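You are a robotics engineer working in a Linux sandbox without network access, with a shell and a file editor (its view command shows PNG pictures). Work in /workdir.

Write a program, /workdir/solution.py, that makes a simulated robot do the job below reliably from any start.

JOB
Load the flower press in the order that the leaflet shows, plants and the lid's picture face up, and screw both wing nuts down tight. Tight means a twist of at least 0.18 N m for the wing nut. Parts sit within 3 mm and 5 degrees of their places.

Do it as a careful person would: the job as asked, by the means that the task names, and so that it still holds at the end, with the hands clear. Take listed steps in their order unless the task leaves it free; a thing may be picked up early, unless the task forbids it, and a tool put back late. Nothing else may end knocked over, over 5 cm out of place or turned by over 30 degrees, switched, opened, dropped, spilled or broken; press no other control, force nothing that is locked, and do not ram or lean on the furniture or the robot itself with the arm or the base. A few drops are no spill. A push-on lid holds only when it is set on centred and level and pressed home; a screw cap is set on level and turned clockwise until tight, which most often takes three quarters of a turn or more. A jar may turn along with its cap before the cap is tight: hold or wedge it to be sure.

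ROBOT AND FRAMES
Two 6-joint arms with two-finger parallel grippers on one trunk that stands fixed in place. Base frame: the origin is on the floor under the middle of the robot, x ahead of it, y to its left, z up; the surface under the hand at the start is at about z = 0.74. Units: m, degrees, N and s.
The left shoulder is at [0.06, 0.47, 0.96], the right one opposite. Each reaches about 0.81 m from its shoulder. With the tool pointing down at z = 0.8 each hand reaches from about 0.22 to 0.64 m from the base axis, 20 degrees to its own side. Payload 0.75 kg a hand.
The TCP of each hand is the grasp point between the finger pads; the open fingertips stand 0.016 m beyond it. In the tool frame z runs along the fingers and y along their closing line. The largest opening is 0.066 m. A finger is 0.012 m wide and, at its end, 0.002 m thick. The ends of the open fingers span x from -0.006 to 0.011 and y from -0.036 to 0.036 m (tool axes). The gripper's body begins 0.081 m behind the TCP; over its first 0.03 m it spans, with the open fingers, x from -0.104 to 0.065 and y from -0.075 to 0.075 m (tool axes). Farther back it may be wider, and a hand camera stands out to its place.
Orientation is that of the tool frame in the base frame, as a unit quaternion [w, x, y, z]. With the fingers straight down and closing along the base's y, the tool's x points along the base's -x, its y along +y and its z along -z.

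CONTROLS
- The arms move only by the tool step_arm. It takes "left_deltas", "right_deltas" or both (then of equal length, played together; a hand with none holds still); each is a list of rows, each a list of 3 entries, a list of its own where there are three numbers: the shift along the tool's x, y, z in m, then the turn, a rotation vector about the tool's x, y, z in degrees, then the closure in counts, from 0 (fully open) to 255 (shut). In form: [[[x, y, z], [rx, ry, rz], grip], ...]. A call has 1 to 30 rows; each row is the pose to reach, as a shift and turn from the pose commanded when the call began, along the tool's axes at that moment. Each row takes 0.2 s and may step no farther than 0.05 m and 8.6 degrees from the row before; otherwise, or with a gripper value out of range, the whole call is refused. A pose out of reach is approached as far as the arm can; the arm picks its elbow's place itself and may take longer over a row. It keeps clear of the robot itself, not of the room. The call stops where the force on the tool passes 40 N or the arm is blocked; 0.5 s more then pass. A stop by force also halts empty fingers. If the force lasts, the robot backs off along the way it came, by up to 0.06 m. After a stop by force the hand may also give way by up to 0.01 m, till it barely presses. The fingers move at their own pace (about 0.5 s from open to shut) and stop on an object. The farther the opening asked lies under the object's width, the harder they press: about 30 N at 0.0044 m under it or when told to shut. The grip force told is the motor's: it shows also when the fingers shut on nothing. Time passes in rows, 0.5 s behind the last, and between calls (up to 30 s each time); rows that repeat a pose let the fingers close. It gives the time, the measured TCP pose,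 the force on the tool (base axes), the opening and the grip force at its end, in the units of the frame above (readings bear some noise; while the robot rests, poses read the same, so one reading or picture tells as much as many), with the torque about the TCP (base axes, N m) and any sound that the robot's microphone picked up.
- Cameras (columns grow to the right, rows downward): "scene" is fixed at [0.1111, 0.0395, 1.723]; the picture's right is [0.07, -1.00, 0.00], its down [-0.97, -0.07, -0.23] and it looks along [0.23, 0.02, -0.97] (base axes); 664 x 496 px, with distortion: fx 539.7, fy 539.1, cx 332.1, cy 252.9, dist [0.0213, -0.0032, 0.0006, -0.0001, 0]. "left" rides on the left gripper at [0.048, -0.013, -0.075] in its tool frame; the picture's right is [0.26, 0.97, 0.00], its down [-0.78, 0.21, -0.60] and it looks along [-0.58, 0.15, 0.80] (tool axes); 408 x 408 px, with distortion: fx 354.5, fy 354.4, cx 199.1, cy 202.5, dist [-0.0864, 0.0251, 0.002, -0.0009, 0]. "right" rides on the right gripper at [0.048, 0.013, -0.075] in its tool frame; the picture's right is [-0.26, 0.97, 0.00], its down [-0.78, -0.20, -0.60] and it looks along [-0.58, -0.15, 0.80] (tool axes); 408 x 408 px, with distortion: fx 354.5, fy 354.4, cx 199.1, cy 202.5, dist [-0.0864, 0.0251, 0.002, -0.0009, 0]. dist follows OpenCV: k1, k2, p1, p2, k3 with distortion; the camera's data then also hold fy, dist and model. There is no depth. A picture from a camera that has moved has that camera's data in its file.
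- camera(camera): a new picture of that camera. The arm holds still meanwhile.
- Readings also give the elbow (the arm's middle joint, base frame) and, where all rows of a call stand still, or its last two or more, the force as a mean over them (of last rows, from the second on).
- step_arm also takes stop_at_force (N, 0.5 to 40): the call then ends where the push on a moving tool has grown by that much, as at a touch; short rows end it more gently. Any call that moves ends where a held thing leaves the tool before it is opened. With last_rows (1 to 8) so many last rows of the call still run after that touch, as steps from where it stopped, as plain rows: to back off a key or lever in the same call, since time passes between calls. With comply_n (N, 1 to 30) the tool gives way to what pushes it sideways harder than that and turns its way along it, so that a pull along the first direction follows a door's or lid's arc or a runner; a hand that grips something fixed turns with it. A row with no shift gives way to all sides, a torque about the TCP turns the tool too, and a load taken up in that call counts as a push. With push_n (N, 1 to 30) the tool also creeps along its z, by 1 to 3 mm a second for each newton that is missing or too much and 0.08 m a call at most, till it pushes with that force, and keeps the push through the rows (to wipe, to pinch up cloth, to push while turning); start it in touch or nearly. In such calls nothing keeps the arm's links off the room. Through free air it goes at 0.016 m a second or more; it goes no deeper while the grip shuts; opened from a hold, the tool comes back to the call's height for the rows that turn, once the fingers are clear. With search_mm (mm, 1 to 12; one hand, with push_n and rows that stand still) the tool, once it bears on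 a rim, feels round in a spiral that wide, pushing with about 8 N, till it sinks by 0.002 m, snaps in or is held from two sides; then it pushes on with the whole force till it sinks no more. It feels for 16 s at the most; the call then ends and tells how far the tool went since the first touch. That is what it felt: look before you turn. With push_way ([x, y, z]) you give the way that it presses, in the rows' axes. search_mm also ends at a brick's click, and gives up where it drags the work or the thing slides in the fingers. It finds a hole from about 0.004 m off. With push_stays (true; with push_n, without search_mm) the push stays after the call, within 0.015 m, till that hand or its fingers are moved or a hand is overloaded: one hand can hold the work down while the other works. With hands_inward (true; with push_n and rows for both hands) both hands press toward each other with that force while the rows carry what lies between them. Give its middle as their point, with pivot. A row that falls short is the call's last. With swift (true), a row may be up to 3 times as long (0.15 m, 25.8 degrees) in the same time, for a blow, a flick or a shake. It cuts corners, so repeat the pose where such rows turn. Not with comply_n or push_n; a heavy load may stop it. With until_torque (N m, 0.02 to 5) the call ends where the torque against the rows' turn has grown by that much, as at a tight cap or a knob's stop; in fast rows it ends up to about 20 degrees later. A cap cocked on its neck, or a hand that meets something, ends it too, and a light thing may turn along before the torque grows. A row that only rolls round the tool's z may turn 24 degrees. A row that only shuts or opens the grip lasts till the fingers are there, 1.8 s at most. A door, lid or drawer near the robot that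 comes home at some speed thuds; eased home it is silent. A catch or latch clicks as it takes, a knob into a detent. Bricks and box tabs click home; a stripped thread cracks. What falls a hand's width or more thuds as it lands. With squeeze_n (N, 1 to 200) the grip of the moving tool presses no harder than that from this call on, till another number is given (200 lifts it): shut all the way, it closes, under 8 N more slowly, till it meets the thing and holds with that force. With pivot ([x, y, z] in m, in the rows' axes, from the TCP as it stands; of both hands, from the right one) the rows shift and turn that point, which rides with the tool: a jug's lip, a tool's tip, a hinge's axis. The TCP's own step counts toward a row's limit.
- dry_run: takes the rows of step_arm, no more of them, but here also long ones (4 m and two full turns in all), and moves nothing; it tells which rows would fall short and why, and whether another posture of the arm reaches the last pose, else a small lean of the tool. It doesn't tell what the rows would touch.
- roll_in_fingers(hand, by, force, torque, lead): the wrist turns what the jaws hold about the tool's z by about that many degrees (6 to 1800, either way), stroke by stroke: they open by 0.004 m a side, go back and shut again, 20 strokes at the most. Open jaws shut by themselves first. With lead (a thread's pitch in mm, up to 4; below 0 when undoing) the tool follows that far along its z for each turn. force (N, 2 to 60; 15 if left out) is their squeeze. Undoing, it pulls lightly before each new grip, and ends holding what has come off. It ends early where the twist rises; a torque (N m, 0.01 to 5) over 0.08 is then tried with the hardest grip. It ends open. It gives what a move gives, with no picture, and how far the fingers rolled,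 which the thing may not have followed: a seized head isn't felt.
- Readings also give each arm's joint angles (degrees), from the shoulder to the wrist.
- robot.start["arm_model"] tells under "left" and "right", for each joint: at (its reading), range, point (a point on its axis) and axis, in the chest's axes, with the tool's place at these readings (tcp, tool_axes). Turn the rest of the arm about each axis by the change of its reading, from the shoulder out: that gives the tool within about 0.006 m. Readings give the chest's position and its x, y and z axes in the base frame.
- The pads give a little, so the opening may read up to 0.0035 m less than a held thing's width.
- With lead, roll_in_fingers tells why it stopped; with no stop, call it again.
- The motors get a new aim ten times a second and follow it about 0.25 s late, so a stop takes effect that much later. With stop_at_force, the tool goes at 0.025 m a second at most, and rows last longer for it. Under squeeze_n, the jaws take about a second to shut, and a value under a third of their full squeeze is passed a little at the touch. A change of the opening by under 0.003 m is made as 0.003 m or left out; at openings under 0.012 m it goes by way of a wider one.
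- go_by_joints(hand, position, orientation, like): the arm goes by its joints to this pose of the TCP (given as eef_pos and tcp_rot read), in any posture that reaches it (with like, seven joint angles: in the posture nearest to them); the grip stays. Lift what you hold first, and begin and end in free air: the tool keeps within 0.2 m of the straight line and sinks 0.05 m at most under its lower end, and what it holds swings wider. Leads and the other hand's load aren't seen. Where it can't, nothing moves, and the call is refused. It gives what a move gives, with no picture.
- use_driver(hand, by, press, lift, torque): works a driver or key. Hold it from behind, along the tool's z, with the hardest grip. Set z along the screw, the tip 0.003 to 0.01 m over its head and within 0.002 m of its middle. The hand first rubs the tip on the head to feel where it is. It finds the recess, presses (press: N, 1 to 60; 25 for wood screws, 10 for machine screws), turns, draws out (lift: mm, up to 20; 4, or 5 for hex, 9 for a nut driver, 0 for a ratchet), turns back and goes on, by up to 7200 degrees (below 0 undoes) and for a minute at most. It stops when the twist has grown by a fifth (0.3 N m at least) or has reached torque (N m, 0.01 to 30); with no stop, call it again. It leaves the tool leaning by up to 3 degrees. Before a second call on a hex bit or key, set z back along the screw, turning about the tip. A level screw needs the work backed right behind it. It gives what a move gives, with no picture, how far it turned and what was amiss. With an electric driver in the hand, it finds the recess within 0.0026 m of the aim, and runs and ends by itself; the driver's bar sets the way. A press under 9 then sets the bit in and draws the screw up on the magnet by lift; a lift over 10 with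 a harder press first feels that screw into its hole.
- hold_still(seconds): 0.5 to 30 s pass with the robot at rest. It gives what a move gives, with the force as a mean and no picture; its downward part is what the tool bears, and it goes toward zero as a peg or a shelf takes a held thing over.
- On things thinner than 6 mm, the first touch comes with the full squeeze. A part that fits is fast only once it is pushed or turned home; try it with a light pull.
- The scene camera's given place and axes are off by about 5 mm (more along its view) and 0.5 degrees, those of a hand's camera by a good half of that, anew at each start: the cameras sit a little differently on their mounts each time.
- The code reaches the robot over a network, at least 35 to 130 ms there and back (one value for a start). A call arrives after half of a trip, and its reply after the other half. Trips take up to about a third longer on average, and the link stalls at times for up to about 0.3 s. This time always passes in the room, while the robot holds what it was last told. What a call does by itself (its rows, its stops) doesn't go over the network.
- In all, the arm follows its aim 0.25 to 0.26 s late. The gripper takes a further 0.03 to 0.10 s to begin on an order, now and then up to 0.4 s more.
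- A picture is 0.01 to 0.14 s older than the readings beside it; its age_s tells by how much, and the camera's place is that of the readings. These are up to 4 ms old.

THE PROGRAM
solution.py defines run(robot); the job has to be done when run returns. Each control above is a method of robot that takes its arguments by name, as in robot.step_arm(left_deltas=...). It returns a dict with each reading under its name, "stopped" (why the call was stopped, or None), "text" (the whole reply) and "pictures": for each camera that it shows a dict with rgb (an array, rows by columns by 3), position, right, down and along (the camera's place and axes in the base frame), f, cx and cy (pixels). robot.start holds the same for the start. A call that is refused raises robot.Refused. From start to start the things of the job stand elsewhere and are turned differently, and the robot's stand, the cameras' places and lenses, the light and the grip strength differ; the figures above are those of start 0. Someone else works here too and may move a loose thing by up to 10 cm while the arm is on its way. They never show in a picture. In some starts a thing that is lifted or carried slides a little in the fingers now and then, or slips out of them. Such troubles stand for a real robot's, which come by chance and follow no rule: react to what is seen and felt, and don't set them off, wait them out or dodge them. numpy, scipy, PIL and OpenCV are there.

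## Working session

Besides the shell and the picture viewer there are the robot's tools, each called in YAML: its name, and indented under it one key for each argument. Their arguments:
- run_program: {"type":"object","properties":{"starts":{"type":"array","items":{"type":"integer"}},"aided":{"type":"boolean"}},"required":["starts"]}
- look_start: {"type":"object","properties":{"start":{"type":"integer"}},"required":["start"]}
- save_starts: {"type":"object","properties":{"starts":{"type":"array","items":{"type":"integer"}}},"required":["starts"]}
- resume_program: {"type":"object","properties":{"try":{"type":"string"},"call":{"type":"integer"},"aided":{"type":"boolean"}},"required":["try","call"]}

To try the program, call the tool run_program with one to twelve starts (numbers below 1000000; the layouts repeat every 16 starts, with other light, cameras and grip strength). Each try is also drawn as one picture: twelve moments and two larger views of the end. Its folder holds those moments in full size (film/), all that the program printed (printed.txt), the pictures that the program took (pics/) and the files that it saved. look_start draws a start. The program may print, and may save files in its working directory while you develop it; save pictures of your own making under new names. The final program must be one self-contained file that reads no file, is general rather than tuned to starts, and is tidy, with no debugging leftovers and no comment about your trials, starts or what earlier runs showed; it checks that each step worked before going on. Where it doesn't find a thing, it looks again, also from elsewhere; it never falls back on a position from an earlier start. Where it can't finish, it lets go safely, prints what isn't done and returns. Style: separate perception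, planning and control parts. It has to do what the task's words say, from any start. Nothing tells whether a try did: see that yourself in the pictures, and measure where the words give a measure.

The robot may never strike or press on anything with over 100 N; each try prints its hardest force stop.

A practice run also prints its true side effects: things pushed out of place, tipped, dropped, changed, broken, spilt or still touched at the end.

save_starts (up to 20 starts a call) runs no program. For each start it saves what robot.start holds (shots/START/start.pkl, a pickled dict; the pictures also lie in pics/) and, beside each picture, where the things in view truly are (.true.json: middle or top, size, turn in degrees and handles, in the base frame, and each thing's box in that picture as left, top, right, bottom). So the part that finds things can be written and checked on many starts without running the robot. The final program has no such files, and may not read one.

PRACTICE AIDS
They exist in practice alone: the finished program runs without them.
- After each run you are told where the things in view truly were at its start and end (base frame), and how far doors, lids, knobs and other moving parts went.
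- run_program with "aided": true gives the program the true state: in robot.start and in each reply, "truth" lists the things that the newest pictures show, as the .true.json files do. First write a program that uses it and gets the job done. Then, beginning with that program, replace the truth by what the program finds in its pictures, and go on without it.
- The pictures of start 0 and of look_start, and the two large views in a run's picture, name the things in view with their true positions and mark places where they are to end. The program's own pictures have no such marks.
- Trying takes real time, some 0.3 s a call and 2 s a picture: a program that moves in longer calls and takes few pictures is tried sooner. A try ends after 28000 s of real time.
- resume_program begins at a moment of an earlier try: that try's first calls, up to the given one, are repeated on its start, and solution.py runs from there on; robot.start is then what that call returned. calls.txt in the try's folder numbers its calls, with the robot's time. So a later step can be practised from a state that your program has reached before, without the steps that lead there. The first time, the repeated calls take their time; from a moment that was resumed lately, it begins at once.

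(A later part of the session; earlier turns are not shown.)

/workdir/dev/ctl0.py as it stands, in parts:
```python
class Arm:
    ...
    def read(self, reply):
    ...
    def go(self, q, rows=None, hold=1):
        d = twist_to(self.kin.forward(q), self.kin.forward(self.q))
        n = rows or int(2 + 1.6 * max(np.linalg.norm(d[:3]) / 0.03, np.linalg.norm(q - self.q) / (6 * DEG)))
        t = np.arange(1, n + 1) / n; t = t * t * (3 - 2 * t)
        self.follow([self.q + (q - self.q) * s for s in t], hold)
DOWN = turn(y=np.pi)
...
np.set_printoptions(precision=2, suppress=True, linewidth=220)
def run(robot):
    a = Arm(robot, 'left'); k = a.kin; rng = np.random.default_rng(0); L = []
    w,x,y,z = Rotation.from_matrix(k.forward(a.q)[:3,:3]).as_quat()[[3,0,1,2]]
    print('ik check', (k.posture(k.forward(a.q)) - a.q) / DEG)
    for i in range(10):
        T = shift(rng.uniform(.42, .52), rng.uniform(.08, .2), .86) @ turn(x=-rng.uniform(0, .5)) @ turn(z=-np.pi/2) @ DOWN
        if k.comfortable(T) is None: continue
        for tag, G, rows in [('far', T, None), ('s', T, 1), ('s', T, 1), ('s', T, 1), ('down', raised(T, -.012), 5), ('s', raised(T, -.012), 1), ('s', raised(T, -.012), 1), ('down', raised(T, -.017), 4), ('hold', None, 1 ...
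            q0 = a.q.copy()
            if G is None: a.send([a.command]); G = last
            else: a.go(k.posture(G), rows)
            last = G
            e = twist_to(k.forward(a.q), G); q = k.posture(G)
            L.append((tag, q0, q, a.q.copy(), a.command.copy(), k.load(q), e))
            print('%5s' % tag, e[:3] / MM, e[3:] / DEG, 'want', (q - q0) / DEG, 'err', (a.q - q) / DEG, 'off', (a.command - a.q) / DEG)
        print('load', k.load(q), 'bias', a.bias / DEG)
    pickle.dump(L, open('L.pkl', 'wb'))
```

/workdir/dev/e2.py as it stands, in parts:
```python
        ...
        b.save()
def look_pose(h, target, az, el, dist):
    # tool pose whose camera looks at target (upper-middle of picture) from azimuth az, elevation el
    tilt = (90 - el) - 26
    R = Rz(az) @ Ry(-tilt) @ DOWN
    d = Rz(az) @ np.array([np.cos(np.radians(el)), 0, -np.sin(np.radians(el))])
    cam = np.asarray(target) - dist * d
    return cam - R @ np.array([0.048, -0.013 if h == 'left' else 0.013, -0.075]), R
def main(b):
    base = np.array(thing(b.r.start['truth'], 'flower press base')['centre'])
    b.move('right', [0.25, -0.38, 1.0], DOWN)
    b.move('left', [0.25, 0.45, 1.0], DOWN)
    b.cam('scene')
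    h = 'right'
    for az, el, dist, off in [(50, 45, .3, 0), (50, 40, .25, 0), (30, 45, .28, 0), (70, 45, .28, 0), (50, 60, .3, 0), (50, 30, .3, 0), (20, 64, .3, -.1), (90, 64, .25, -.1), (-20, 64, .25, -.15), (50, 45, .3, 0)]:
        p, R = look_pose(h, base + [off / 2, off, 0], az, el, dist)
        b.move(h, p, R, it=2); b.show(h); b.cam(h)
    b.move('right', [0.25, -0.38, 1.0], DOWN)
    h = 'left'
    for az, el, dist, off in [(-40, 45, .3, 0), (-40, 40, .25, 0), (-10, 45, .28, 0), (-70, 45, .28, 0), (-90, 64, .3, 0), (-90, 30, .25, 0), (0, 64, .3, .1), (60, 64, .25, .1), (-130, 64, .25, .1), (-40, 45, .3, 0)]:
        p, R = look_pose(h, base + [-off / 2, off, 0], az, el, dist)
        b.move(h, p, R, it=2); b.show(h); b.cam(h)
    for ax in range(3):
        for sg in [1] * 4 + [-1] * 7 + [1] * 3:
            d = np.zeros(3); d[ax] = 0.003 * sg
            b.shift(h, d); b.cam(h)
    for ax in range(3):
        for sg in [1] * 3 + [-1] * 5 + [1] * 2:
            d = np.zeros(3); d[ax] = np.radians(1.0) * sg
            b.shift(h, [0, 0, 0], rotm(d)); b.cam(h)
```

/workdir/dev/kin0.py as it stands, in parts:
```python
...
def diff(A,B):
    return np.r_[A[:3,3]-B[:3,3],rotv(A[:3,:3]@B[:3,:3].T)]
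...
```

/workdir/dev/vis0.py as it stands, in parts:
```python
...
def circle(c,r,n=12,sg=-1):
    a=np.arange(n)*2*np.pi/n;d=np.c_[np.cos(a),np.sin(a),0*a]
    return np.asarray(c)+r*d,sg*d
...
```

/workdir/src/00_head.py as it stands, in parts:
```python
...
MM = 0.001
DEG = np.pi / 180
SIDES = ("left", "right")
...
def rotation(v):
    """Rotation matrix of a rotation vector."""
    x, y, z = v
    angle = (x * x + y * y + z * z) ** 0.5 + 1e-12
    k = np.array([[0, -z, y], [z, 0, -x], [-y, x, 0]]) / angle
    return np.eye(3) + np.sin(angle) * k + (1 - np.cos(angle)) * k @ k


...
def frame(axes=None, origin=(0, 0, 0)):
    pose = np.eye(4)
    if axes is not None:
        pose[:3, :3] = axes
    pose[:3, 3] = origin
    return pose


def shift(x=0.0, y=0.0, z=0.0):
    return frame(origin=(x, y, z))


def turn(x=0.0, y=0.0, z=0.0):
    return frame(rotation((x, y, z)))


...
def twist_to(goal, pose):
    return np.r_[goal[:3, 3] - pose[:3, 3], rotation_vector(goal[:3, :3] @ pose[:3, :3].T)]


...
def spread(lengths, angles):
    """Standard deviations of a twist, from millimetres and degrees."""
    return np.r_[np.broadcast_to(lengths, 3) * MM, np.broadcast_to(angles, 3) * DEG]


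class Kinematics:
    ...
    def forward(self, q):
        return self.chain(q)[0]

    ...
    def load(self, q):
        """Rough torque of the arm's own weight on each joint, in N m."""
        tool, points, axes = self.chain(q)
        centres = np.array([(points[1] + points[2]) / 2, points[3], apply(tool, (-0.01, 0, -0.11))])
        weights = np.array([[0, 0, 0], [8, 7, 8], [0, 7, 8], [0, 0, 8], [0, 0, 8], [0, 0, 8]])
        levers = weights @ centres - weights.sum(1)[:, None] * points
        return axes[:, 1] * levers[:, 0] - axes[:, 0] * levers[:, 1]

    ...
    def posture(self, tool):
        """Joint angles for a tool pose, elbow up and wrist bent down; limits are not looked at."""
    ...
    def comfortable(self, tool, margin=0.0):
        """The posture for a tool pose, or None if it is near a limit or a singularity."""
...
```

run_program:
  starts: [3,10]
  aided: true

```text
start 3: the program ran to its end; ended at 184 s after 142 calls; force stops 0; side effects: none; picture: runs/009_start3/film.png
truly, at the start (base frame, m): flower press base middle [0.455, 0.105, 0.769], turned -90.0 degrees; corrugated card middle [0.28, 0.22, 0.757], turned -89.0 degrees; pansy blotter middle [0.28, -0.01, 0.756], turned -91.0 degrees; corrugated card middle [0.368, 0.22, 0.757], turned -91.0 degrees; fern blotter middle [0.368, -0.01, 0.756], turned -89.0 degrees; corrugated card middle [0.54, 0.22, 0.757], turned -89.0 degrees; flower press lid middle [0.54, -0.01, 0.761], turned -91.0 degrees; wing nut middle [0.36, 0.347, 0.747], turned 72.0 degrees; wing nut middle [0.452, -0.123, 0.753], turned 6.0 degrees; flower press board middle [0.405, 0.105, 0.747], turned -90.0 degrees; flower press leaflet middle [0.69, 0.105, 0.873], turned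 -90.0 degrees
truly, at the end (base frame, m): flower press base middle [0.455, 0.105, 0.769], turned -90.0 degrees; corrugated card middle [0.28, 0.22, 0.757], turned -89.0 degrees; pansy blotter middle [0.28, -0.01, 0.756], turned -91.0 degrees; corrugated card middle [0.368, 0.22, 0.757], turned -91.0 degrees; fern blotter middle [0.368, -0.01, 0.756], turned -89.0 degrees; corrugated card middle [0.54, 0.22, 0.757], turned -89.0 degrees; flower press lid middle [0.54, -0.01, 0.761], turned -91.0 degrees; wing nut middle [0.36, 0.347, 0.747], turned 72.0 degrees; wing nut middle [0.452, -0.123, 0.753], turned 6.0 degrees; flower press board middle [0.405, 0.105, 0.747], turned -90.0 degrees; flower press leaflet middle [0.69, 0.105, 0.873], turned -90.0 degrees; giraffe leaflet middle [0.889, 0.33, 0.873], turned -90.0 degrees
far [ 0.01 -2.06  1.8 ] [-0.28  0.14 -0.3 ] want [ -2.43   4.25 -10.77 -12.62   9.82   6.91] err [ 0.07  0.12 -0.51  0.31  0.47 -0.2 ] off [-0.33  0.06  0.12 -0.29 -0.4   0.39]
    s [1.42 0.43 0.11] [ 0.03 -0.    0.27] want [-0.07 -0.12  0.51 -0.31 -0.47  0.2 ] err [-0.09  0.13 -0.27 -0.07  0.08  0.24] off [-0.24 -1.47  1.19 -0.21 -0.78  0.15]
    s [-0.36 -0.08 -1.6 ] [-0.04 -0.06  0.22] want [ 0.09 -0.13  0.27  0.07 -0.08 -0.24] err [ 0.04 -0.05  0.44  0.05 -0.51  0.1 ] off [ 0.22 -1.41  0.75  0.02 -0.27 -0.25]
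    s [-1.58  0.03 -0.11] [ 0.1   0.3  -0.23] want [-0.04  0.05 -0.44 -0.05  0.51 -0.1 ] err [ 0.05 -0.06  0.11  0.04  0.31 -0.11] off [-0.08 -0.43 -0.16 -0.2  -0.28 -0.14]
 down [ 1.23 -0.58  2.1 ] [-0.22 -0.12  0.12] want [-0.05  0.99  0.61  0.25 -1.88 -0.49] err [-0.05 -0.06 -0.26  0.12  0.1   0.06] off [-0.28  0.1   0.91 -0.12 -0.68 -0.19]
    s [ 0.91  1.13 -2.29] [ 0.15 -0.29 -0.23] want [ 0.05  0.06  0.26 -0.12 -0.1  -0.06] err [-0.07  0.12  0.21 -0.16 -0.44 -0.39] off [ 0.09 -0.02  0.69 -0.26 -0.25  0.2 ]
    s [-1.08 -0.48 -0.3 ] [-0.02  0.48  0.27] want [ 0.07 -0.12 -0.21  0.16  0.44  0.39] err [ 0.03  0.08 -0.07  0.16  0.32  0.36] off [ 0.26 -1.5  -0.04 -0.12 -0.27  0.14]
 down [ 0.92 -1.37  1.8 ] [-0.19 -0.1  -0.1 ] want [-0.03  0.33  0.34 -0.04 -0.97 -0.61] err [ 0.04  0.04 -0.39  0.11  0.2  -0.04] off [ 0.03 -0.14  1.16 -0.37 -0.77 -0.12]
 hold [ 0.82 -1.37  1.7 ] [-0.18 -0.08 -0.1 ] want [-0.04 -0.04  0.39 -0.11 -0.2   0.04] err [ 0.04  0.04 -0.38  0.11  0.2  -0.04] off [ 0.03 -0.14  1.14 -0.37 -0.77 -0.12]
 hold [ 0.82 -1.37  1.5 ] [-0.17 -0.08 -0.1 ] want [-0.04 -0.04  0.38 -0.11 -0.2   0.04] err [ 0.04  0.06 -0.38  0.11  0.19 -0.04] off [ 0.03 -0.16  1.14 -0.37 -0.76 -0.12]
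 side [1.22 0.83 0.  ] [ 0.3  -0.41 -0.31] want [ 0.    0.21 -0.13 -0.16  0.02  0.18] err [ 0.01 -0.   -0.06 -0.45 -0.12 -0.17] off [ 0.04 -0.13  0.41 -0.08 -0.59  0.35]
    s [-0.88 -0.58 -0.3 ] [-0.17  0.39  0.04] want [-0.01  0.    0.06  0.45  0.12  0.17] err [-0.02  0.08 -0.04  0.33  0.25 -0.03] off [ 0.   -0.21  1.01 -0.11 -0.6   0.37]
 down [0.3  0.44 1.1 ] [ 0.02 -0.14  0.27] want [ 0.02  0.34  0.29 -0.21 -0.88 -0.23] err [-0.01 -0.24  0.22 -0.1  -0.19  0.25] off [ 0.11  0.02  1.03 -0.3  -0.72 -0.18]
   up [-0.29  0.24 -1.2 ] [0.09 0.17 0.13] want [ 0.01 -1.51 -1.47 -0.43  3.03  0.85] err [ 0.    0.08  0.08 -0.02 -0.02  0.15] off [ 0.19 -1.45  0.14 -0.28 -0.4  -0.02]
load [ 0.    8.24  3.72 -0.25  0.11  0.  ] bias [-0.01  0.23  1.28 -0.13 -0.55 -0.17]

start 10: the program ran to its end; ended at 192 s after 142 calls; force stops 0; side effects: none; picture: runs/009_start10/film.png
truly, at the start (base frame, m): flower press base middle [0.455, 0.105, 0.769], turned -90.0 degrees; corrugated card middle [0.28, 0.22, 0.757], turned -89.0 degrees; pansy blotter middle [0.28, -0.01, 0.756], turned -91.0 degrees; corrugated card middle [0.368, 0.22, 0.757], turned -91.0 degrees; fern blotter middle [0.368, -0.01, 0.756], turned -89.0 degrees; corrugated card middle [0.54, 0.22, 0.757], turned -89.0 degrees; flower press lid middle [0.54, -0.01, 0.761], turned -91.0 degrees; wing nut middle [0.468, 0.3, 0.753], turned -134.0 degrees; wing nut middle [0.369, -0.138, 0.747], turned 134.0 degrees; flower press board middle [0.405, 0.105, 0.747], turned -90.0 degrees; flower press leaflet middle [0.69, 0.105, 0.873], turned -90.0 degrees
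truly, at the end (base frame, m): flower press base middle [0.455, 0.105, 0.769], turned -90.0 degrees; corrugated card middle [0.28, 0.22, 0.757], turned -89.0 degrees; pansy blotter middle [0.28, -0.01, 0.756], turned -91.0 degrees; corrugated card middle [0.368, 0.22, 0.757], turned -91.0 degrees; fern blotter middle [0.368, -0.01, 0.756], turned -89.0 degrees; corrugated card middle [0.54, 0.22, 0.757], turned -89.0 degrees; flower press lid middle [0.54, -0.01, 0.761], turned -91.0 degrees; wing nut middle [0.468, 0.3, 0.753], turned -134.0 degrees; wing nut middle [0.369, -0.138, 0.747], turned 134.0 degrees; flower press board middle [0.405, 0.105, 0.747], turned -90.0 degrees; flower press leaflet middle [0.69, 0.105, 0.873], turned -90.0 degrees; giraffe leaflet middle [0.889, 0.33, 0.873], turned -90.0 degrees
0.47  1.3 ] [-0.3   0.34  0.34] want [ -2.58   4.18 -10.83 -12.36   9.59   6.91] err [-0.12  0.13 -0.45  0.36  0.43  0.24] off [-0.26  0.04 -0.02 -0.31 -0.32  0.14]
    s [ 0.89 -0.76 -1.29] [-0.1  -0.15  0.29] want [ 0.12 -0.13  0.45 -0.36 -0.43 -0.24] err [ 0.05  0.15  0.    0.03 -0.41  0.22] off [ 0.19 -1.51  0.78 -0.34 -0.21 -0.37]
    s [-1.48  0.63 -0.6 ] [ 0.22 -0.01 -0.17] want [-0.05 -0.15 -0.   -0.03  0.41 -0.22] err [ 0.08 -0.22  0.47 -0.18 -0.15 -0.07] off [-0.18 -1.29  0.28 -0.16  0.24 -0.31]
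    s [-0.98  0.93  0.5 ] [ 0.02  0.1  -0.02] want [-0.08  0.22 -0.47  0.18  0.15  0.07] err [-0.04 -0.25  0.34  0.04  0.02 -0.07] off [-0.35  0.35 -0.84  0.1   0.22  0.02]
 down [ 2.01 -0.16  2.19] [-0.16 -0.31  0.21] want [ 0.04  1.18  0.38  0.25 -1.59 -0.53] err [-0.07 -0.07 -0.28 -0.02 -0.04  0.15] off [-0.    0.42  0.25  0.13 -0.04 -0.39]
    s [ 1.31 -0.66 -0.  ] [-0.19 -0.14 -0.05] want [ 0.07  0.07  0.28  0.02  0.04 -0.15] err [-0.04  0.17 -0.27  0.14 -0.07 -0.17] off [ 0.26  0.25  0.53 -0.02  0.16 -0.22]
    s [-0.88 -0.47 -0.3 ] [ 0.12  0.25 -0.37] want [ 0.04 -0.17  0.27 -0.14  0.07  0.17] err [ 0.07  0.15 -0.24 -0.02  0.44 -0.16] off [ 0.18 -1.29  0.77 -0.3  -0.12  0.24]
 down [ 0.01 -0.16  1.6 ] [ 0.13  0.01 -0.16] want [-0.07  0.26  0.51  0.15 -1.08 -0.09] err [ 0.06 -0.06 -0.25 -0.19  0.38  0.09] off [-0.33  0.17  1.02  0.19 -0.79 -0.15]
 hold [ 0.02 -0.07  1.39] [ 0.15  0.03 -0.16] want [-0.06  0.06  0.25  0.19 -0.38 -0.09] err [ 0.05 -0.04 -0.26 -0.19  0.39  0.08] off [-0.32  0.14  1.03  0.19 -0.8  -0.14]
 hold [-0.08 -0.07  1.19] [ 0.16  0.05 -0.16] want [-0.05  0.04  0.26  0.19 -0.39 -0.08] err [ 0.05 -0.02 -0.24 -0.19  0.38  0.08] off [-0.33  0.13  1.02  0.19 -0.8  -0.14]
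 side [ 1.41 -0.87 -0.8 ] [-0.55 -0.29  0.47] want [-0.01  0.29 -0.26  0.14 -0.17  0.05] err [-0.08  0.    0.29  0.49 -0.84 -0.05] off [-0.29  0.16 -0.06 -0.3   0.04  0.11]
    s [-1.29  2.03 -1.51] [ 0.53  0.36 -0.03] want [ 0.08 -0.   -0.29 -0.49  0.84  0.05] err [-0.02  0.03  0.14 -0.41  0.36  0.23] off [ 0.22  0.09 -0.2  -0.2  -0.01 -0.02]
 down [ 0.51 -0.06  0.9 ] [-0.04 -0.32 -0.18] want [ 0.02  0.39  0.11  0.53 -0.99 -0.48] err [ 0.02 -0.15  0.1  -0.07 -0.2  -0.2 ] off [ 0.2   0.28  0.5   0.17 -0.11 -0.12]
   up [-1.68  0.83 -1.2 ] [ 0.2   0.36 -0.2 ] want [-0.02 -1.6  -1.35 -0.47  3.05  1.31] err [ 0.   -0.    0.2  -0.01  0.26 -0.12] off [ 0.08 -1.11 -0.52 -0.12 -0.07  0.3 ]
load [ 0.    8.25  3.72 -0.25  0.11  0.  ] bias [-0.05  0.58  0.63  0.03 -0.22  0.15]
```

```bash
cd /workdir; cat > dev/t6.py <<'E'
import pickle,numpy as np,cv2
np.set_printoptions(precision=2,suppress=True,linewidth=220)
D=np.pi/180
im=np.full((2*330,6*300,3),255,np.uint8)
for r,run in enumerate(('009_start3','009_start10')):
    L=pickle.load(open(f'runs/{run}/L.pkl','rb'))
    for i in range(1,len(L)):
        tag,q0,q,q1,c1,ld,e=L[i];c0=L[i-1][4]
        dc=(c1-c0)/D;dq=(q1-q0)/D
        if r==0 and i<45: print('%5s'%tag,'dc',dc,'dq',dq,'off',(c1-q1)/D)
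        for j in range(6):
            x=(c1-q0)[j]/D;y=dq[j]
            if abs(x)<2.4: cv2.circle(im,(int(j*300+150+x*60),int(r*330+165-y*60)),2,{'s':(0,0,255),'side':(0,160,0),'hold':(0,0,0)}.get(tag,(255,0,0)),-1)
    for j in range(6):
        cv2.line(im,(j*300,r*330+165),(j*300+300,r*330+165),(180,)*3);cv2.line(im,(j*300+150,r*330),(j*300+150,r*330+330),(180,)*3);cv2.line(im,(j*300,r*330+315),(j*300+300,r*330+15),(180,)*3)
cv2.imwrite('view/m.png',im)
E
python3 dev/t6.py
```

```text
    s dc [-0.07  0.49  1.76 -0.39 -0.02 -0.49] dq [-0.09  0.73  0.39 -0.2   0.26 -0.66] off [-0.3  -0.1   1.16 -0.14 -0.44 -0.47]
    s dc [ 0.15 -1.64  0.56  0.4  -0.27  0.47] dq [-0.04 -0.04  0.79  0.51 -0.2  -0.18] off [-0.1  -1.69  0.93 -0.25 -0.52  0.19]
    s dc [ 0.43 -0.2  -1.03 -0.71 -0.08  0.35] dq [ 0.   -0.46 -0.06 -0.68 -0.3   0.18] off [ 0.33 -1.44 -0.05 -0.28 -0.3   0.37]
 down dc [ 0.06  2.37  1.63  0.57 -1.49  0.15] dq [ 0.19  1.02  0.4   0.03 -1.04  0.18] off [ 0.21 -0.09  1.19  0.26 -0.75  0.33]
    s dc [-0.62 -0.86  0.43  0.24 -0.45 -0.16] dq [-0.02 -0.01  0.28  0.37 -0.29  0.07] off [-0.4  -0.94  1.33  0.14 -0.92  0.1 ]
    s dc [-0.1  -0.62  0.15 -0.43 -0.17 -0.28] dq [-0.14 -0.    0.52 -0.23 -0.71 -0.02] off [-0.36 -1.56  0.97 -0.06 -0.37 -0.16]
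 down dc [ 0.28  1.69  0.    0.4  -0.15 -0.1 ] dq [ 0.02  0.09  0.4   0.3  -0.41  0.02] off [-0.09  0.04  0.57  0.04 -0.11 -0.29]
 hold dc [0. 0. 0. 0. 0. 0.] dq [-0.01  0.01  0.01 -0.   -0.01 -0.  ] off [-0.09  0.03  0.56  0.04 -0.11 -0.28]
 hold dc [0. 0. 0. 0. 0. 0.] dq [-0.01  0.02  0.    0.01  0.02 -0.06] off [-0.08  0.01  0.55  0.03 -0.13 -0.23]
 side dc [ 0.28  0.55 -1.88 -0.5   0.88 -0.1 ] dq [ 0.01  0.49 -1.32 -0.35  0.94 -0.15] off [ 0.19  0.07 -0.01 -0.12 -0.18 -0.17]
    s dc [ 0.03  0.04  1.03  0.44 -0.67  0.41] dq [ 0.07  0.02  0.12  0.37 -0.42  0.2 ] off [ 0.16  0.09  0.9  -0.04 -0.44  0.04]
 down dc [-0.27  0.35  0.46 -0.52 -0.64 -0.4 ] dq [ 0.    0.47  0.38 -0.19 -0.55 -0.37] off [-0.11 -0.03  0.97 -0.37 -0.53  0.01]
   up dc [-0.27 -2.88 -2.47 -0.04  3.31  0.63] dq [-0.16 -1.07 -2.07 -0.28  3.37  0.42] off [-0.22 -1.84  0.58 -0.13 -0.59  0.22]
  far dc [-10.3  -24.21  48.96  31.99 -32.25 -31.71] dq [-10.24 -25.26  49.2   32.02 -32.65 -31.42] off [-0.28 -0.8   0.33 -0.17 -0.19 -0.07]
    s dc [-0.02  2.17 -1.95 -0.63  1.    0.05] dq [-0.03  1.04 -1.44 -0.54  1.14 -0.08] off [-0.27  0.33 -0.17 -0.26 -0.34  0.06]
    s dc [ 0.06 -1.66  1.1   0.51 -0.74  0.35] dq [-0.07 -0.35  0.32  0.26 -0.71 -0.03] off [-0.14 -0.99  0.61 -0.02 -0.37  0.44]
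    s dc [ 0.52  1.48 -0.23 -0.26  0.56  0.12] dq [ 0.24  0.11  0.13 -0.2   0.2   0.52] off [ 0.14  0.38  0.25 -0.07 -0.01  0.05]
 down dc [-0.66  1.3   0.62  1.37 -1.82 -2.14] dq [-0.21  1.37  0.12  1.16 -1.16 -1.81] off [-0.32  0.31  0.75  0.14 -0.67 -0.29]
    s dc [ 0.3  -1.18  0.28  0.01 -0.36 -0.04] dq [ 0.   -0.01  0.4   0.15 -0.7  -0.05] off [-0.03 -0.86  0.63  0.01 -0.32 -0.27]
    s dc [ 0.26 -0.34 -0.92 -0.44  0.65  0.09] dq [ 0.01 -0.3   0.   -0.2   0.47 -0.06] off [ 0.23 -0.9  -0.3  -0.23 -0.14 -0.12]
 down dc [ 0.05  2.22  0.87  0.81 -1.07 -0.62] dq [ 0.02  1.09  0.23  0.64 -0.82 -0.94] off [ 0.26  0.23  0.34 -0.06 -0.39  0.2 ]
 hold dc [0. 0. 0. 0. 0. 0.] dq [ 0.01 -0.01  0.01  0.    0.    0.  ] off [ 0.25  0.24  0.33 -0.06 -0.39  0.2 ]
 hold dc [0. 0. 0. 0. 0. 0.] dq [ 0.01  0.02 -0.01  0.01 -0.01  0.  ] off [ 0.24  0.22  0.34 -0.06 -0.38  0.2 ]
 side dc [ 0.06 -1.42 -1.29 -0.52  0.46  0.87] dq [ 0.12 -0.13 -0.79 -0.33  0.1   0.49] off [ 0.19 -1.07 -0.17 -0.25 -0.03  0.58]
    s dc [-0.53  0.95  1.08  0.41  0.06  0.08] dq [-0.   -0.1   0.53  0.04  0.04  0.58] off [-0.34 -0.02  0.38  0.12  0.    0.08]
 down dc [-0.12  1.17 -0.74  0.52 -0.91 -1.43] dq [-0.11  0.99 -0.43  0.66 -0.43 -1.16] off [-0.35  0.16  0.08 -0.02 -0.48 -0.19]
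   up dc [ 0.28 -4.14 -0.72 -2.35  2.98  3.01] dq [-0.03 -2.84 -0.28 -1.75  2.6   2.19] off [-0.04 -1.14 -0.36 -0.62 -0.1   0.63]
  far dc [  1.41  11.97 -21.83 -16.86  12.64  15.18] dq [  1.13  10.66 -22.02 -17.26  12.82  15.26] off [ 0.24  0.17 -0.17 -0.22 -0.28  0.55]
    s dc [ 0.02  0.05  1.05  0.71 -0.48 -0.36] dq [ 0.03  0.1   0.3   0.5  -0.47  0.18] off [ 0.24  0.12  0.58 -0.01 -0.28  0.  ]
    s dc [-0.03 -0.96 -0.48 -0.39  0.6  -0.27] dq [-0.01 -0.   -0.02 -0.37  0.65 -0.03] off [ 0.21 -0.85  0.12 -0.03 -0.34 -0.24]
    s dc [ 0.01 -0.54 -0.26  0.58 -0.65 -0.23] dq [ 0.05 -0.34  0.03  0.48 -0.89 -0.24] off [ 0.17 -1.05 -0.17  0.06 -0.1  -0.22]
 down dc [-0.33  2.71  1.32  0.09 -1.11 -0.54] dq [ 0.01  1.24  0.67  0.28 -0.9  -0.61] off [-0.16  0.43  0.48 -0.13 -0.31 -0.15]
    s dc [-0.25  0.08 -0.38 -0.49 -0.21  0.36] dq [ 0.01  0.26  0.01 -0.57 -0.19  0.13] off [-0.42  0.24  0.1  -0.06 -0.33  0.08]
    s dc [-0.07 -1.58 -0.45  0.67 -0.02 -0.26] dq [-0.28 -0.03 -0.12  0.69 -0.08 -0.21] off [-0.21 -1.31 -0.23 -0.08 -0.27  0.03]
 down dc [ 0.72  1.69  1.09 -0.49 -0.62 -0.16] dq [ 0.42 -0.01  0.58 -0.4  -0.95 -0.08] off [ 0.09  0.39  0.29 -0.17  0.06 -0.05]
 hold dc [0. 0. 0. 0. 0. 0.] dq [ 0.01  0.    0.04  0.01 -0.04 -0.  ] off [ 0.09  0.39  0.25 -0.17  0.11 -0.04]
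 hold dc [0. 0. 0. 0. 0. 0.] dq [-0.01  0.01  0.03  0.03 -0.   -0.01] off [ 0.1   0.38  0.22 -0.2   0.11 -0.04]
 side dc [-0.66  0.54 -1.48  0.47  0.82  0.41] dq [-0.15  0.76 -1.04  0.3   1.    0.06] off [-0.41  0.16 -0.22 -0.03 -0.08  0.32]
    s dc [-0.   -1.63  1.09 -0.46 -0.74  0.06] dq [-0.04 -0.1   0.17 -0.28 -0.71 -0.  ] off [-0.37 -1.37  0.69 -0.22 -0.11  0.38]
 down dc [ 0.26  1.73  0.36  0.54 -0.4  -0.47] dq [ 0.01  0.17  0.43  0.14 -0.23  0.1 ] off [-0.13  0.19  0.62  0.19 -0.28 -0.18]
   up dc [ 0.17 -3.16 -2.08 -0.75  3.12  1.05] dq [-0.03 -1.78 -1.02 -0.2   2.83  0.64] off [ 0.07 -1.19 -0.44 -0.36  0.01  0.24]
  far dc [  2.29  10.85 -19.15 -15.87  16.42   9.59] dq [  2.17   9.57 -19.55 -16.13  16.66   9.59] off [ 0.2   0.09 -0.04 -0.1  -0.22  0.24]
    s dc [-0.03 -0.66  1.22  0.55 -0.54  0.  ] dq [ 0.02  0.01  0.32  0.38 -0.37  0.  ] off [ 0.14 -0.58  0.86  0.07 -0.39  0.24]
    s dc [-0.18 -0.82  0.1  -0.43  0.43  0.  ] dq [-0.02 -0.01  0.22  0.01  0.2  -0.01] off [-0.01 -1.39  0.74 -0.37 -0.16  0.25]
```

View /workdir/view/m.png

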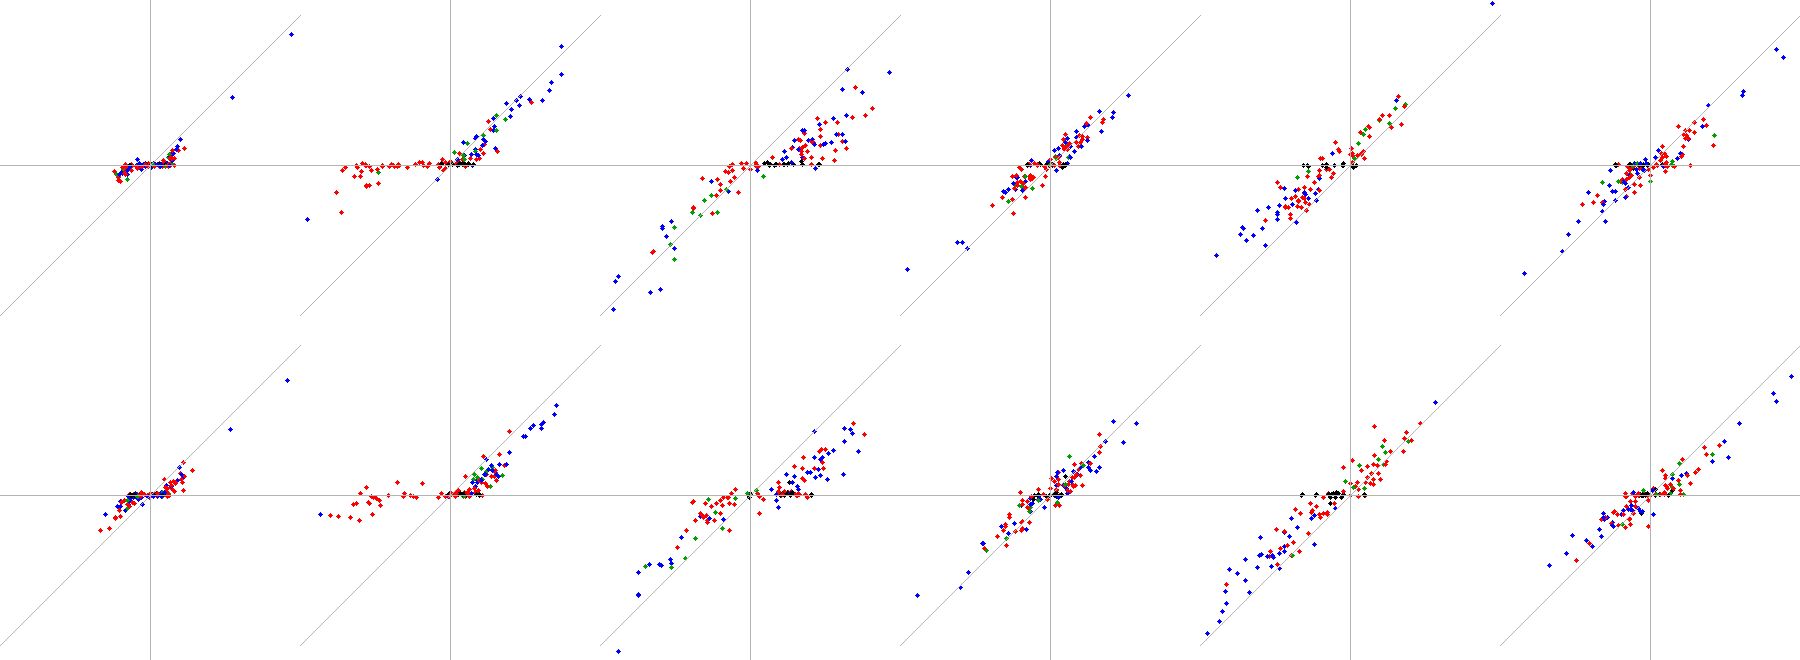

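```bash
cd /workdir; python3 - <<'E'
s=open('dev/ctl0.py').read()
s=s[:s.index('def run(robot)')]
s+='''
def run(robot):
    a = Arm(robot, 'left'); k = a.kin
    T = shift(.44,.16,.88) @ turn(z=-np.pi/2) @ DOWN
    a.go(k.posture(T))
    def test(tag, rowsf, n=10, **kw):
        P=[]
        for i in range(n+1):
            a.read(robot.step_arm(left_deltas=rowsf(i), **kw)); P.append(twist_to(k.forward(a.q), T)/spread(1,1))
        d=np.diff(P,axis=0); print('%-22s'%tag,'mean',d.mean(0),'sd',d.std(0), 't', a.reply['time_s'], a.reply['stopped'])
    z=lambda d,r=0:[[0,0,d],[0,0,r],0]
    test('hold',lambda i:[z(0)])
    for d in (.01,.1,.3,1): test('one %g'%d,lambda i:[z(d*MM)])
    test('5x0.1',lambda i:[z(.1*MM*j) for j in range(1,6)])
    test('0.5+holds',lambda i:[z(.5*MM)]*4)
    test('0.5 force',lambda i:[z(.5*MM)],stop_at_force=30)
    test('0.5 comply',lambda i:[z(.5*MM)],comply_n=20)
    test('roll .1',lambda i:[z(0,.1)])
    test('roll 1',lambda i:[z(0,1)])
    test('there and back',lambda i:[z(.3*MM),z(0)])
'''
open('dev/ctl1.py','w').write(s)
E
cat src/00_head.py dev/ctl1.py > solution.py
```

```text
(no output)
```

run_program:
  starts: [3]
  aided: true

```text
start 3: the program ran to its end; ended at 125 s after 134 calls; force stops 0; side effects: none; picture: runs/010_start3/film.png
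truly, at the start (base frame, m): flower press base middle [0.455, 0.105, 0.769], turned -90.0 degrees; corrugated card middle [0.28, 0.22, 0.757], turned -89.0 degrees; pansy blotter middle [0.28, -0.01, 0.756], turned -91.0 degrees; corrugated card middle [0.368, 0.22, 0.757], turned -91.0 degrees; fern blotter middle [0.368, -0.01, 0.756], turned -89.0 degrees; corrugated card middle [0.54, 0.22, 0.757], turned -89.0 degrees; flower press lid middle [0.54, -0.01, 0.761], turned -91.0 degrees; wing nut middle [0.36, 0.347, 0.747], turned 72.0 degrees; wing nut middle [0.452, -0.123, 0.753], turned 6.0 degrees; flower press board middle [0.405, 0.105, 0.747], turned -90.0 degrees; flower press leaflet middle [0.69, 0.105, 0.873], turned -90.0 degrees
truly, at the end (base frame, m): flower press base middle [0.455, 0.105, 0.769], turned -90.0 degrees; corrugated card middle [0.28, 0.22, 0.757], turned -89.0 degrees; pansy blotter middle [0.28, -0.01, 0.756], turned -91.0 degrees; corrugated card middle [0.368, 0.22, 0.757], turned -91.0 degrees; fern blotter middle [0.368, -0.01, 0.756], turned -89.0 degrees; corrugated card middle [0.54, 0.22, 0.757], turned -89.0 degrees; flower press lid middle [0.54, -0.01, 0.761], turned -91.0 degrees; wing nut middle [0.36, 0.347, 0.747], turned 72.0 degrees; wing nut middle [0.452, -0.123, 0.753], turned 6.0 degrees; flower press board middle [0.405, 0.105, 0.747], turned -90.0 degrees; flower press leaflet middle [0.69, 0.105, 0.873], turned -90.0 degrees
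hold                   mean [ 0.11 -0.02  0.03 -0.01 -0.01 -0.  ] sd [0.07 0.04 0.05 0.01 0.01 0.01] t 15.1 None
one 0.01               mean [ 0.05  0.02 -0.01  0.    0.    0.  ] sd [0.05 0.04 0.03 0.01 0.01 0.  ] t 23.4 None
one 0.1                mean [ 0.04  0.01 -0.08 -0.01 -0.    0.  ] sd [0.14 0.08 0.09 0.03 0.04 0.01] t 31.8 None
one 0.3                mean [ 0.04 -0.05 -0.05 -0.01 -0.01 -0.  ] sd [0.1  0.11 0.07 0.01 0.04 0.01] t 40.1 None
one 1                  mean [ 0.07 -0.02 -0.92 -0.02 -0.01 -0.  ] sd [0.12 0.25 0.52 0.05 0.05 0.02] t 48.4 None
5x0.1                  mean [ 0.02 -0.   -0.53  0.    0.01  0.  ] sd [0.22 0.2  0.37 0.03 0.04 0.  ] t 65.5 None
0.5+holds              mean [ 0.06 -0.03 -0.52 -0.   -0.    0.  ] sd [0.15 0.21 0.43 0.04 0.05 0.01] t 80.5 None
0.5 force              mean [ 0.04  0.01 -0.47 -0.    0.    0.  ] sd [0.17 0.08 0.46 0.04 0.03 0.01] t 88.8 None
0.5 comply             mean [ 0.05 -0.05 -0.42 -0.01 -0.01  0.  ] sd [0.16 0.13 0.33 0.04 0.04 0.01] t 97.1 None
roll .1                mean [-0.04  0.11 -0.26  0.02  0.01 -0.09] sd [0.14 0.21 0.26 0.07 0.05 0.13] t 105.4 None
roll 1                 mean [-0.12  0.06 -0.19  0.02  0.   -1.  ] sd [0.49 0.33 0.26 0.11 0.14 0.2 ] t 113.8 None
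there and back         mean [-0.03  0.05 -0.03  0.01  0.01  0.  ] sd [0.06 0.05 0.05 0.02 0.02 0.01] t 124.5 None
```

```bash
cd /workdir; cat dev/t2.py dev/t3.py; cat dev/t5b.py; python3 -c "
import json;print(json.dumps(json.load(open('shots/5/pics/000_scene.true.json')))[:3500])"
```

```text
from vis0 import *
import sys
from scipy.optimize import least_squares
def fk(am,q,frames=False):
    T=np.eye(4);F=[]
    for j in (0,1,3,4,5,6):
        a=np.array(am['axis'][j]);a=a/np.linalg.norm(a);p=np.array(am['point'][j])+[0,0,.96]
        F.append((apply(T,p),T[:3,:3]@a))
        R=rotm(a*np.radians(q[j]-am['at'][j]));T=T@pose(R,p-R@p)
    u,_,vt=np.linalg.svd(np.array(am['tool_axes']).T)
    T=T@pose(u@vt,np.array(am['tcp'])+[0,0,.96])
    return (T,F) if frames else T
def jac(am,q):
    T,F=fk(am,q,True)
    return np.array([np.r_[np.cross(a,T[:3,3]-p),a] for p,a in F]).T
def grav(am,q):
    T,F=fk(am,q,True)
    pts=[(1,(F[1][0]+F[2][0])/2,0.8),(2,(F[2][0]+F[4][0])/2,0.8),(4,F[4][0]+.4*(T[:3,3]-F[4][0]),0.8),(5,apply(T,np.array([-.07,0,-.1])),.1)]
    return np.array([sum(np.cross(c-p,[0,0,-9.8*m])@a for k,c,m in pts if k>=j) for j,(p,a) in enumerate(F)])
if __name__=='__main__':
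  for run in sys.argv[1:]:
    start,log,V=load(run)
    B=bodies_from_truth(start['truth'])
    for i,v in enumerate(V):
        v.sigma=np.r_[[.02]*3,[.1]*3]
        if i>20: v.pose=V[i-1].pose@inv(V[i-1].read)@v.read
        elif v.name!='scene': search(v,B,v.tcp[:3,3],np.r_[[.007]*3,[.05]*3])
        solve([v],B)
    for b in B:
        if b.kind not in('base','board'): b.sigma=np.array([.001,.001,1e-5,1e-5,1e-5,.02])
    solve(V[:21],B,(3,2,2,1.5))
    for b in B: b.sigma=None
    for v in V[21:]: solve([v],B,(2,1.5))
    for v in V: v.img=None
    pickle.dump((start,V),open('/tmp/fit_'+run+'.pkl','wb'))
from t2 import *
for run in sys.argv[1:]:
    start,V=pickle.load(open('/tmp/fit_'+run+'.pkl','rb'))
    for h in('left','right'):
        am=start['arm_model'][h]
        W=[v for v in V[:21] if v.name==h]
        def pred(x,v):
            d=np.zeros(7);d[[0,1,3,4,5,6]]=x[:6]+np.r_[0,x[12:17]]*grav(am,v.q)
            c=np.array([.45,.1,.8])
            R=rotm(np.radians(x[20:23]))
            return pose(R,c-R@c+x[17:20]/1000)@fk(am,v.q+d)@inv(fk(am,v.q))@v.read@pose(rotm(np.radians(x[9:12])),x[6:9]/1000)
        for sg in ([[2]*6,[2]*3,[.3]*3,[.5]*5,[10]*3,[2]*3],[[2]*6,[2]*3,[.3]*3,[.5]*5,[10]*3,[.01]*3],[[2]*6,[2]*3,[.3]*3,[.005]*5,[10]*3,[.01]*3]):
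          def res(x):
            return np.r_[np.concatenate([mmdeg(diff(v.pose,pred(x,v)))/[.5,.5,.5,.1,.1,.1] for v in W]),x/np.concatenate(sg)]
          o=least_squares(res,np.zeros(23));x=o.x
          print(run,h,round(o.cost,1),x[:6].round(1),x[6:12].round(1),x[12:17].round(2),x[17:].round(1))
          E=[mmdeg(diff(v.pose@inv(v.read)@v.tcp,pred(x,v)@inv(v.read)@v.tcp)) for v in W]
          print('    rms',np.sqrt(np.mean(np.square(E),0)))
from vis0 import *
import sys
from scipy.optimize import least_squares
from scipy.sparse import lil_matrix
V=[]
for s in range(60):
    d=pickle.load(open(f'../shots/{s}/start.pkl','rb'))
    for h in('left','right'):
        v=View(d['pictures'][h]);v.h_=h;v.s=s;v.gap=d[h+'_finger_gap']
        v.pose=inv(pose(from_quat(d[h+'_tcp_rot']),d[h+'_eef_pos']))@v.pose;V.append(v)
NOM={}
for h in('left','right'):
    P=np.array([v.pose for v in V if v.h_==h]);M=P.mean(0);u,_,vt=np.linalg.svd(M[:3,:3]);M[:3,:3]=u@vt;NOM[h]=M
    print(h,M[:3,3]*1000,P[:,:3,3].std(0)*1000);print(np.round(M[:3,:3].T,4).tolist(), rotv(M[:3,:3]).round(5).tolist())
def hit(v,uv,y):
    n=cv2.undistortPoints(np.array([[uv]],float),np.array([[v.f[0],0,v.c[0]],[0,v.f[1],v.c[1]],[0,0,1]]),v.dist)[0,0]
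    d=v.pose[:3,:3]@np.r_[n,1];p=v.pose[:3,3];return p+d*(y-p[1])/d[1]
v=V[8]
for uv,y in[] and[((91.5,104),-.033),((90.5,135),-.033),((0,320),-.033),((308.5,156),.033),((294.5,182.5),.033),((334,408),.033),((0,118.5),-.045),((408,212),.045),((0,118.5),-.05),((408,212),.05)]:
    print(uv,hit(v,uv,y)*1000)
def model(G,v):
    gap=v.gap
    P=[];T=[];S=[]
    for sg in(-1,1):
        y=gap/2;g=G[:8] if (sg<0)==(v.h_=='left') else G[8:]
        A=np.array([.0095,y,g[1]]);B=np.array([g[2],y,g[3]]);C=np.array([g[4],y,-.025]);A2=np.array([g[6],y+.002,.016]);D=np.array([.0157,y+g[5],-.015])
        for a,b,t in((A,B,np.linspace(.25,.75,8)),(B,C,np.linspace(.06,.9,16)),(D,A2,np.linspace(.2,.85,14))):
            P.append((a+t[:,None]*(b-a))*[1,sg,1]);T.append(np.tile((b-a)*[1,sg,1]/np.linalg.norm(b-a),(len(t),1)));S.append(np.full(len(t),sg))
    return np.vstack(P),np.vstack(T),np.concatenate(S)
def meas(v,g,L):
    P,T,S=model(g,v);u=v.project(P);t=v.project(P+1e-4*T)-u;t/=np.linalg.norm(t,axis=1)[:,None];n=np.c_[t[:,1],-t[:,0]]*-S[:,None]
    k=np.arange(-L-1,L+1.01,.5);gray=v.img.max(2)
    prof=sum(v.sample(gray,u[:,None]+k[None,:,None]*n[:,None]+s*t[:,None]) for s in(-1,0,1))/3
    d=prof[:,2:]-prof[:,:-2];kk=k[1:-1]
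    dark=np.maximum.accumulate(prof,1)[:,:-2]
    j=(d/(dark+15)**1)[:,1:-1].argmax(1)+1;i=np.arange(len(j))
    for _ in range(4): j=np.clip(j+(d[i,np.minimum(j+1,len(kk)-1)]>d[i,j]),1,len(kk)-2)
    a,c,e=d[i,j-1],d[i,j],d[i,j+1];off=kk[j]+np.clip(.25*(a-e)/np.minimum(a-2*c+e,-1e-6),-.5,.5)
    ok=(c>5)&v.inside(u,6)
    return u+off[:,None]*n,n,ok
g=np.array([.009,.016,-.002,.016,-.009,.014,.0095,.0015]*2)
for v in V: v.d=np.zeros(6);v.nom=NOM[v.h_] if len(sys.argv)>1 else v.pose.copy()
sig=np.r_[[.002]*3,[.004]*3]
for L in(25,15,8,4,3,2,2):
    for v in V:
        v.pose=nudged(v.nom,v.d);v.m=meas(v,g,L)
    def res1(g,v,d):
        v.pose=nudged(v.nom,d);u,n,ok=v.m
        return np.r_[((v.project(model(g,v)[0])-u)*n).sum(1)*ok,0.5*d/sig]
    for it in range(2):
        Hs=np.eye(16)/.01**2;gs=np.zeros(16);st=[]
        for v in V:
            r=res1(g,v,v.d);Jg=np.array([(res1(g+1e-6*e,v,v.d)-r)/1e-6 for e in np.eye(16)]).T;Jd=np.array([(res1(g,v,v.d+1e-6*e)-r)/1e-6 for e in np.eye(6)]).T
            w=1/(1+(r/max(.5,L/4))**2);w[-6:]=1
            A=inv(Jd.T@(Jd*w[:,None]));Bm=Jd.T@(Jg*w[:,None]);c=Jd.T@(w*r)
            Hs+=Jg.T@(Jg*w[:,None])-Bm.T@A@Bm;gs+=Jg.T@(w*r)-Bm.T@A@c;st.append((A,Bm,c));v.r=r[:-6][v.m[2]]
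        dg=-np.linalg.solve(Hs,gs);g=g+dg
        for v,(A,Bm,c) in zip(V,st): v.d=v.d-A@(c+Bm@dg)
    print(L,g*1000,np.median(np.abs(np.concatenate([v.r for v in V]))))
for h in('left','right'):
    D=np.array([mmdeg(v.d) for v in V if v.h_==h]);print(h,D.mean(0),D.std(0),abs(D).max(0))
for v in V:
    if v.s in(0,3,10): print(v.s,v.h_,mmdeg(np.r_[NOM[v.h_][:3,:3].T@v.d[:3],NOM[v.h_][:3,:3].T@v.d[3:]]),len(v.r),np.median(abs(v.r)))
{"time_s": 0.0, "things": [{"name": "flower press base", "centre": [0.455, 0.155, 0.769], "size": [0.2, 0.064, 0.046], "yaw": -90.0, "tilt": 0, "foot_top_z": [0.746, 0.792], "box": [252, 146, 364, 204]}, {"name": "corrugated card", "centre": [0.28, 0.27, 0.757], "size": [0.18, 0.056, 0.004], "yaw": -89.0, "tilt": 0, "foot_top_z": [0.755, 0.759], "box": [174, 225, 276, 275]}, {"name": "pansy blotter", "centre": [0.28, 0.04, 0.756], "size": [0.18, 0.056, 0.002], "yaw": -91.0, "tilt": 0, "foot_top_z": [0.755, 0.757], "box": [295, 252, 398, 305]}, {"name": "corrugated card", "centre": [0.368, 0.27, 0.757], "size": [0.18, 0.056, 0.004], "yaw": -92.0, "tilt": 0, "foot_top_z": [0.755, 0.759], "box": [187, 178, 288, 231]}, {"name": "fern blotter", "centre": [0.368, 0.039, 0.766], "size": [0.18, 0.056, 0.002], "yaw": -89.0, "tilt": 10, "foot_top_z": [0.75, 0.782], "box": [307, 205, 376, 244]}, {"name": "corrugated card", "centre": [0.54, 0.27, 0.757], "size": [0.18, 0.056, 0.004], "yaw": -89.0, "tilt": 0, "foot_top_z": [0.755, 0.759], "box": [211, 95, 309, 142]}, {"name": "flower press lid", "centre": [0.369, -0.03, 0.761], "size": [0.18, 0.056, 0.012], "yaw": 93.0, "tilt": 10, "foot_top_z": [0.74, 0.783], "box": [344, 216, 443, 265]}, {"name": "wing nut", "centre": [0.457, 0.373, 0.753], "size": [0.04, 0.016, 0.021], "yaw": 48.0, "tilt": 118, "foot_top_z":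 [0.741, 0.765], "box": [190, 148, 206, 156]}, {"name": "wing nut", "centre": [0.459, -0.091, 0.747], "size": [0.04, 0.016, 0.021], "yaw": 128.0, "tilt": 96, "foot_top_z": [0.734, 0.76], "box": [424, 196, 444, 210]}, {"name": "flower press board", "centre": [0.405, 0.155, 0.747], "size": [0.47, 0.36, 0.015], "yaw": -90.0, "tilt": 0, "foot_top_z": [0.74, 0.755], "box": [158, 87, 442, 322]}, {"name": "flower press leaflet", "centre": [0.69, 0.155, 0.873], "size": [0.42, 0.193, 0.265], "yaw": -90.0, "tilt": 0, "foot_top_z": [0.74, 1.005], "box": [215, 0, 477, 133]}]}
```

```bash
cd /workdir; python3 - <<'E'
s=open('dev/ctl0.py').read()
s=s[:s.index('def run(robot)')]
s+='''
def look_pose(h, target, az, el, dist):
    R = (turn(z=az*DEG) @ turn(y=-((90 - el) - 30)*DEG) @ DOWN)[:3,:3]
    d = rotation([0,0,az*DEG]) @ np.array([np.cos(np.radians(el)), 0, -np.sin(np.radians(el))])
    cam = np.asarray(target) - dist * d
    return frame(R, cam - R @ np.array([0.048, -0.013 if h == 'left' else 0.013, -0.075]))
def run(robot):
    A = {s: Arm(robot, s) for s in SIDES}; L = []; truth = {}
    def cam(c, tag):
        r = robot.camera(camera=c)
        L.append(dict(tag=tag, cam=c, pic=r['pictures'][c], truth=r.get('truth'), q={s: A[s].q.copy() for s in SIDES}, gap={s: A[s].reply[s+'_finger_gap'] for s in SIDES}))
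        return r.get('truth')
    def go(s, T):
        q = A[s].kin.comfortable(T)
        if q is None: return False
        A[s].go(q, hold=2); return True
    side = robot.start['pictures']['scene']['position'][1] > .6
    park = {'left': shift(.05,.22,1.0) @ turn(z=-np.pi/2) @ DOWN if side else shift(.22,.47,.98) @ DOWN, 'right': shift(.22,-.47,.98) @ DOWN}
    for s in SIDES: go(s, park[s])
    th = cam('scene', 'scene'); th = th['things'] if isinstance(th, dict) else th
    get = lambda n: [t for t in th if t['name'] == n]
    b = np.array(get('flower press base')[0]['centre'])
    for s, sg in (('left', 1), ('right', -1)):
        cam(s, 'park')
        go(s, look_pose(s, b + [-.06, 0, -.02], -45*sg, 58, .42)) and cam(s, 'over')
        go(s, look_pose(s, b, -45*sg, 45, .28)) and cam(s, 'observe')
        p = b + [-.087, .115*sg, 0]
        for z in (.87, .82): go(s, shift(p[0], p[1], z) @ turn(z=-sg*np.pi/2) @ DOWN) and cam(s, 'hover')
        go(s, shift(p[0], p[1], .88) @ turn(z=-sg*np.pi/2) @ DOWN)
        for t in get('wing nut'):
            if (t['centre'][1] - b[1]) * sg > 0:
                for az, el, d in ((-20*sg, 60, .2), (-70*sg, 55, .18), (0, 50, .15), (-100*sg, 60, .16), (-45*sg, 40, .17)):
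                    go(s, look_pose(s, t['centre'], az, el, d)) and cam(s, 'nut')
        go(s, shift(.35, .3*sg, .98) @ DOWN); go(s, park[s])
    pickle.dump((robot.start, L), open('data.pkl', 'wb'))
'''
open('dev/collect.py','w').write(s)
E
cat src/00_head.py dev/collect.py > solution.py
```

```text
(no output)
```

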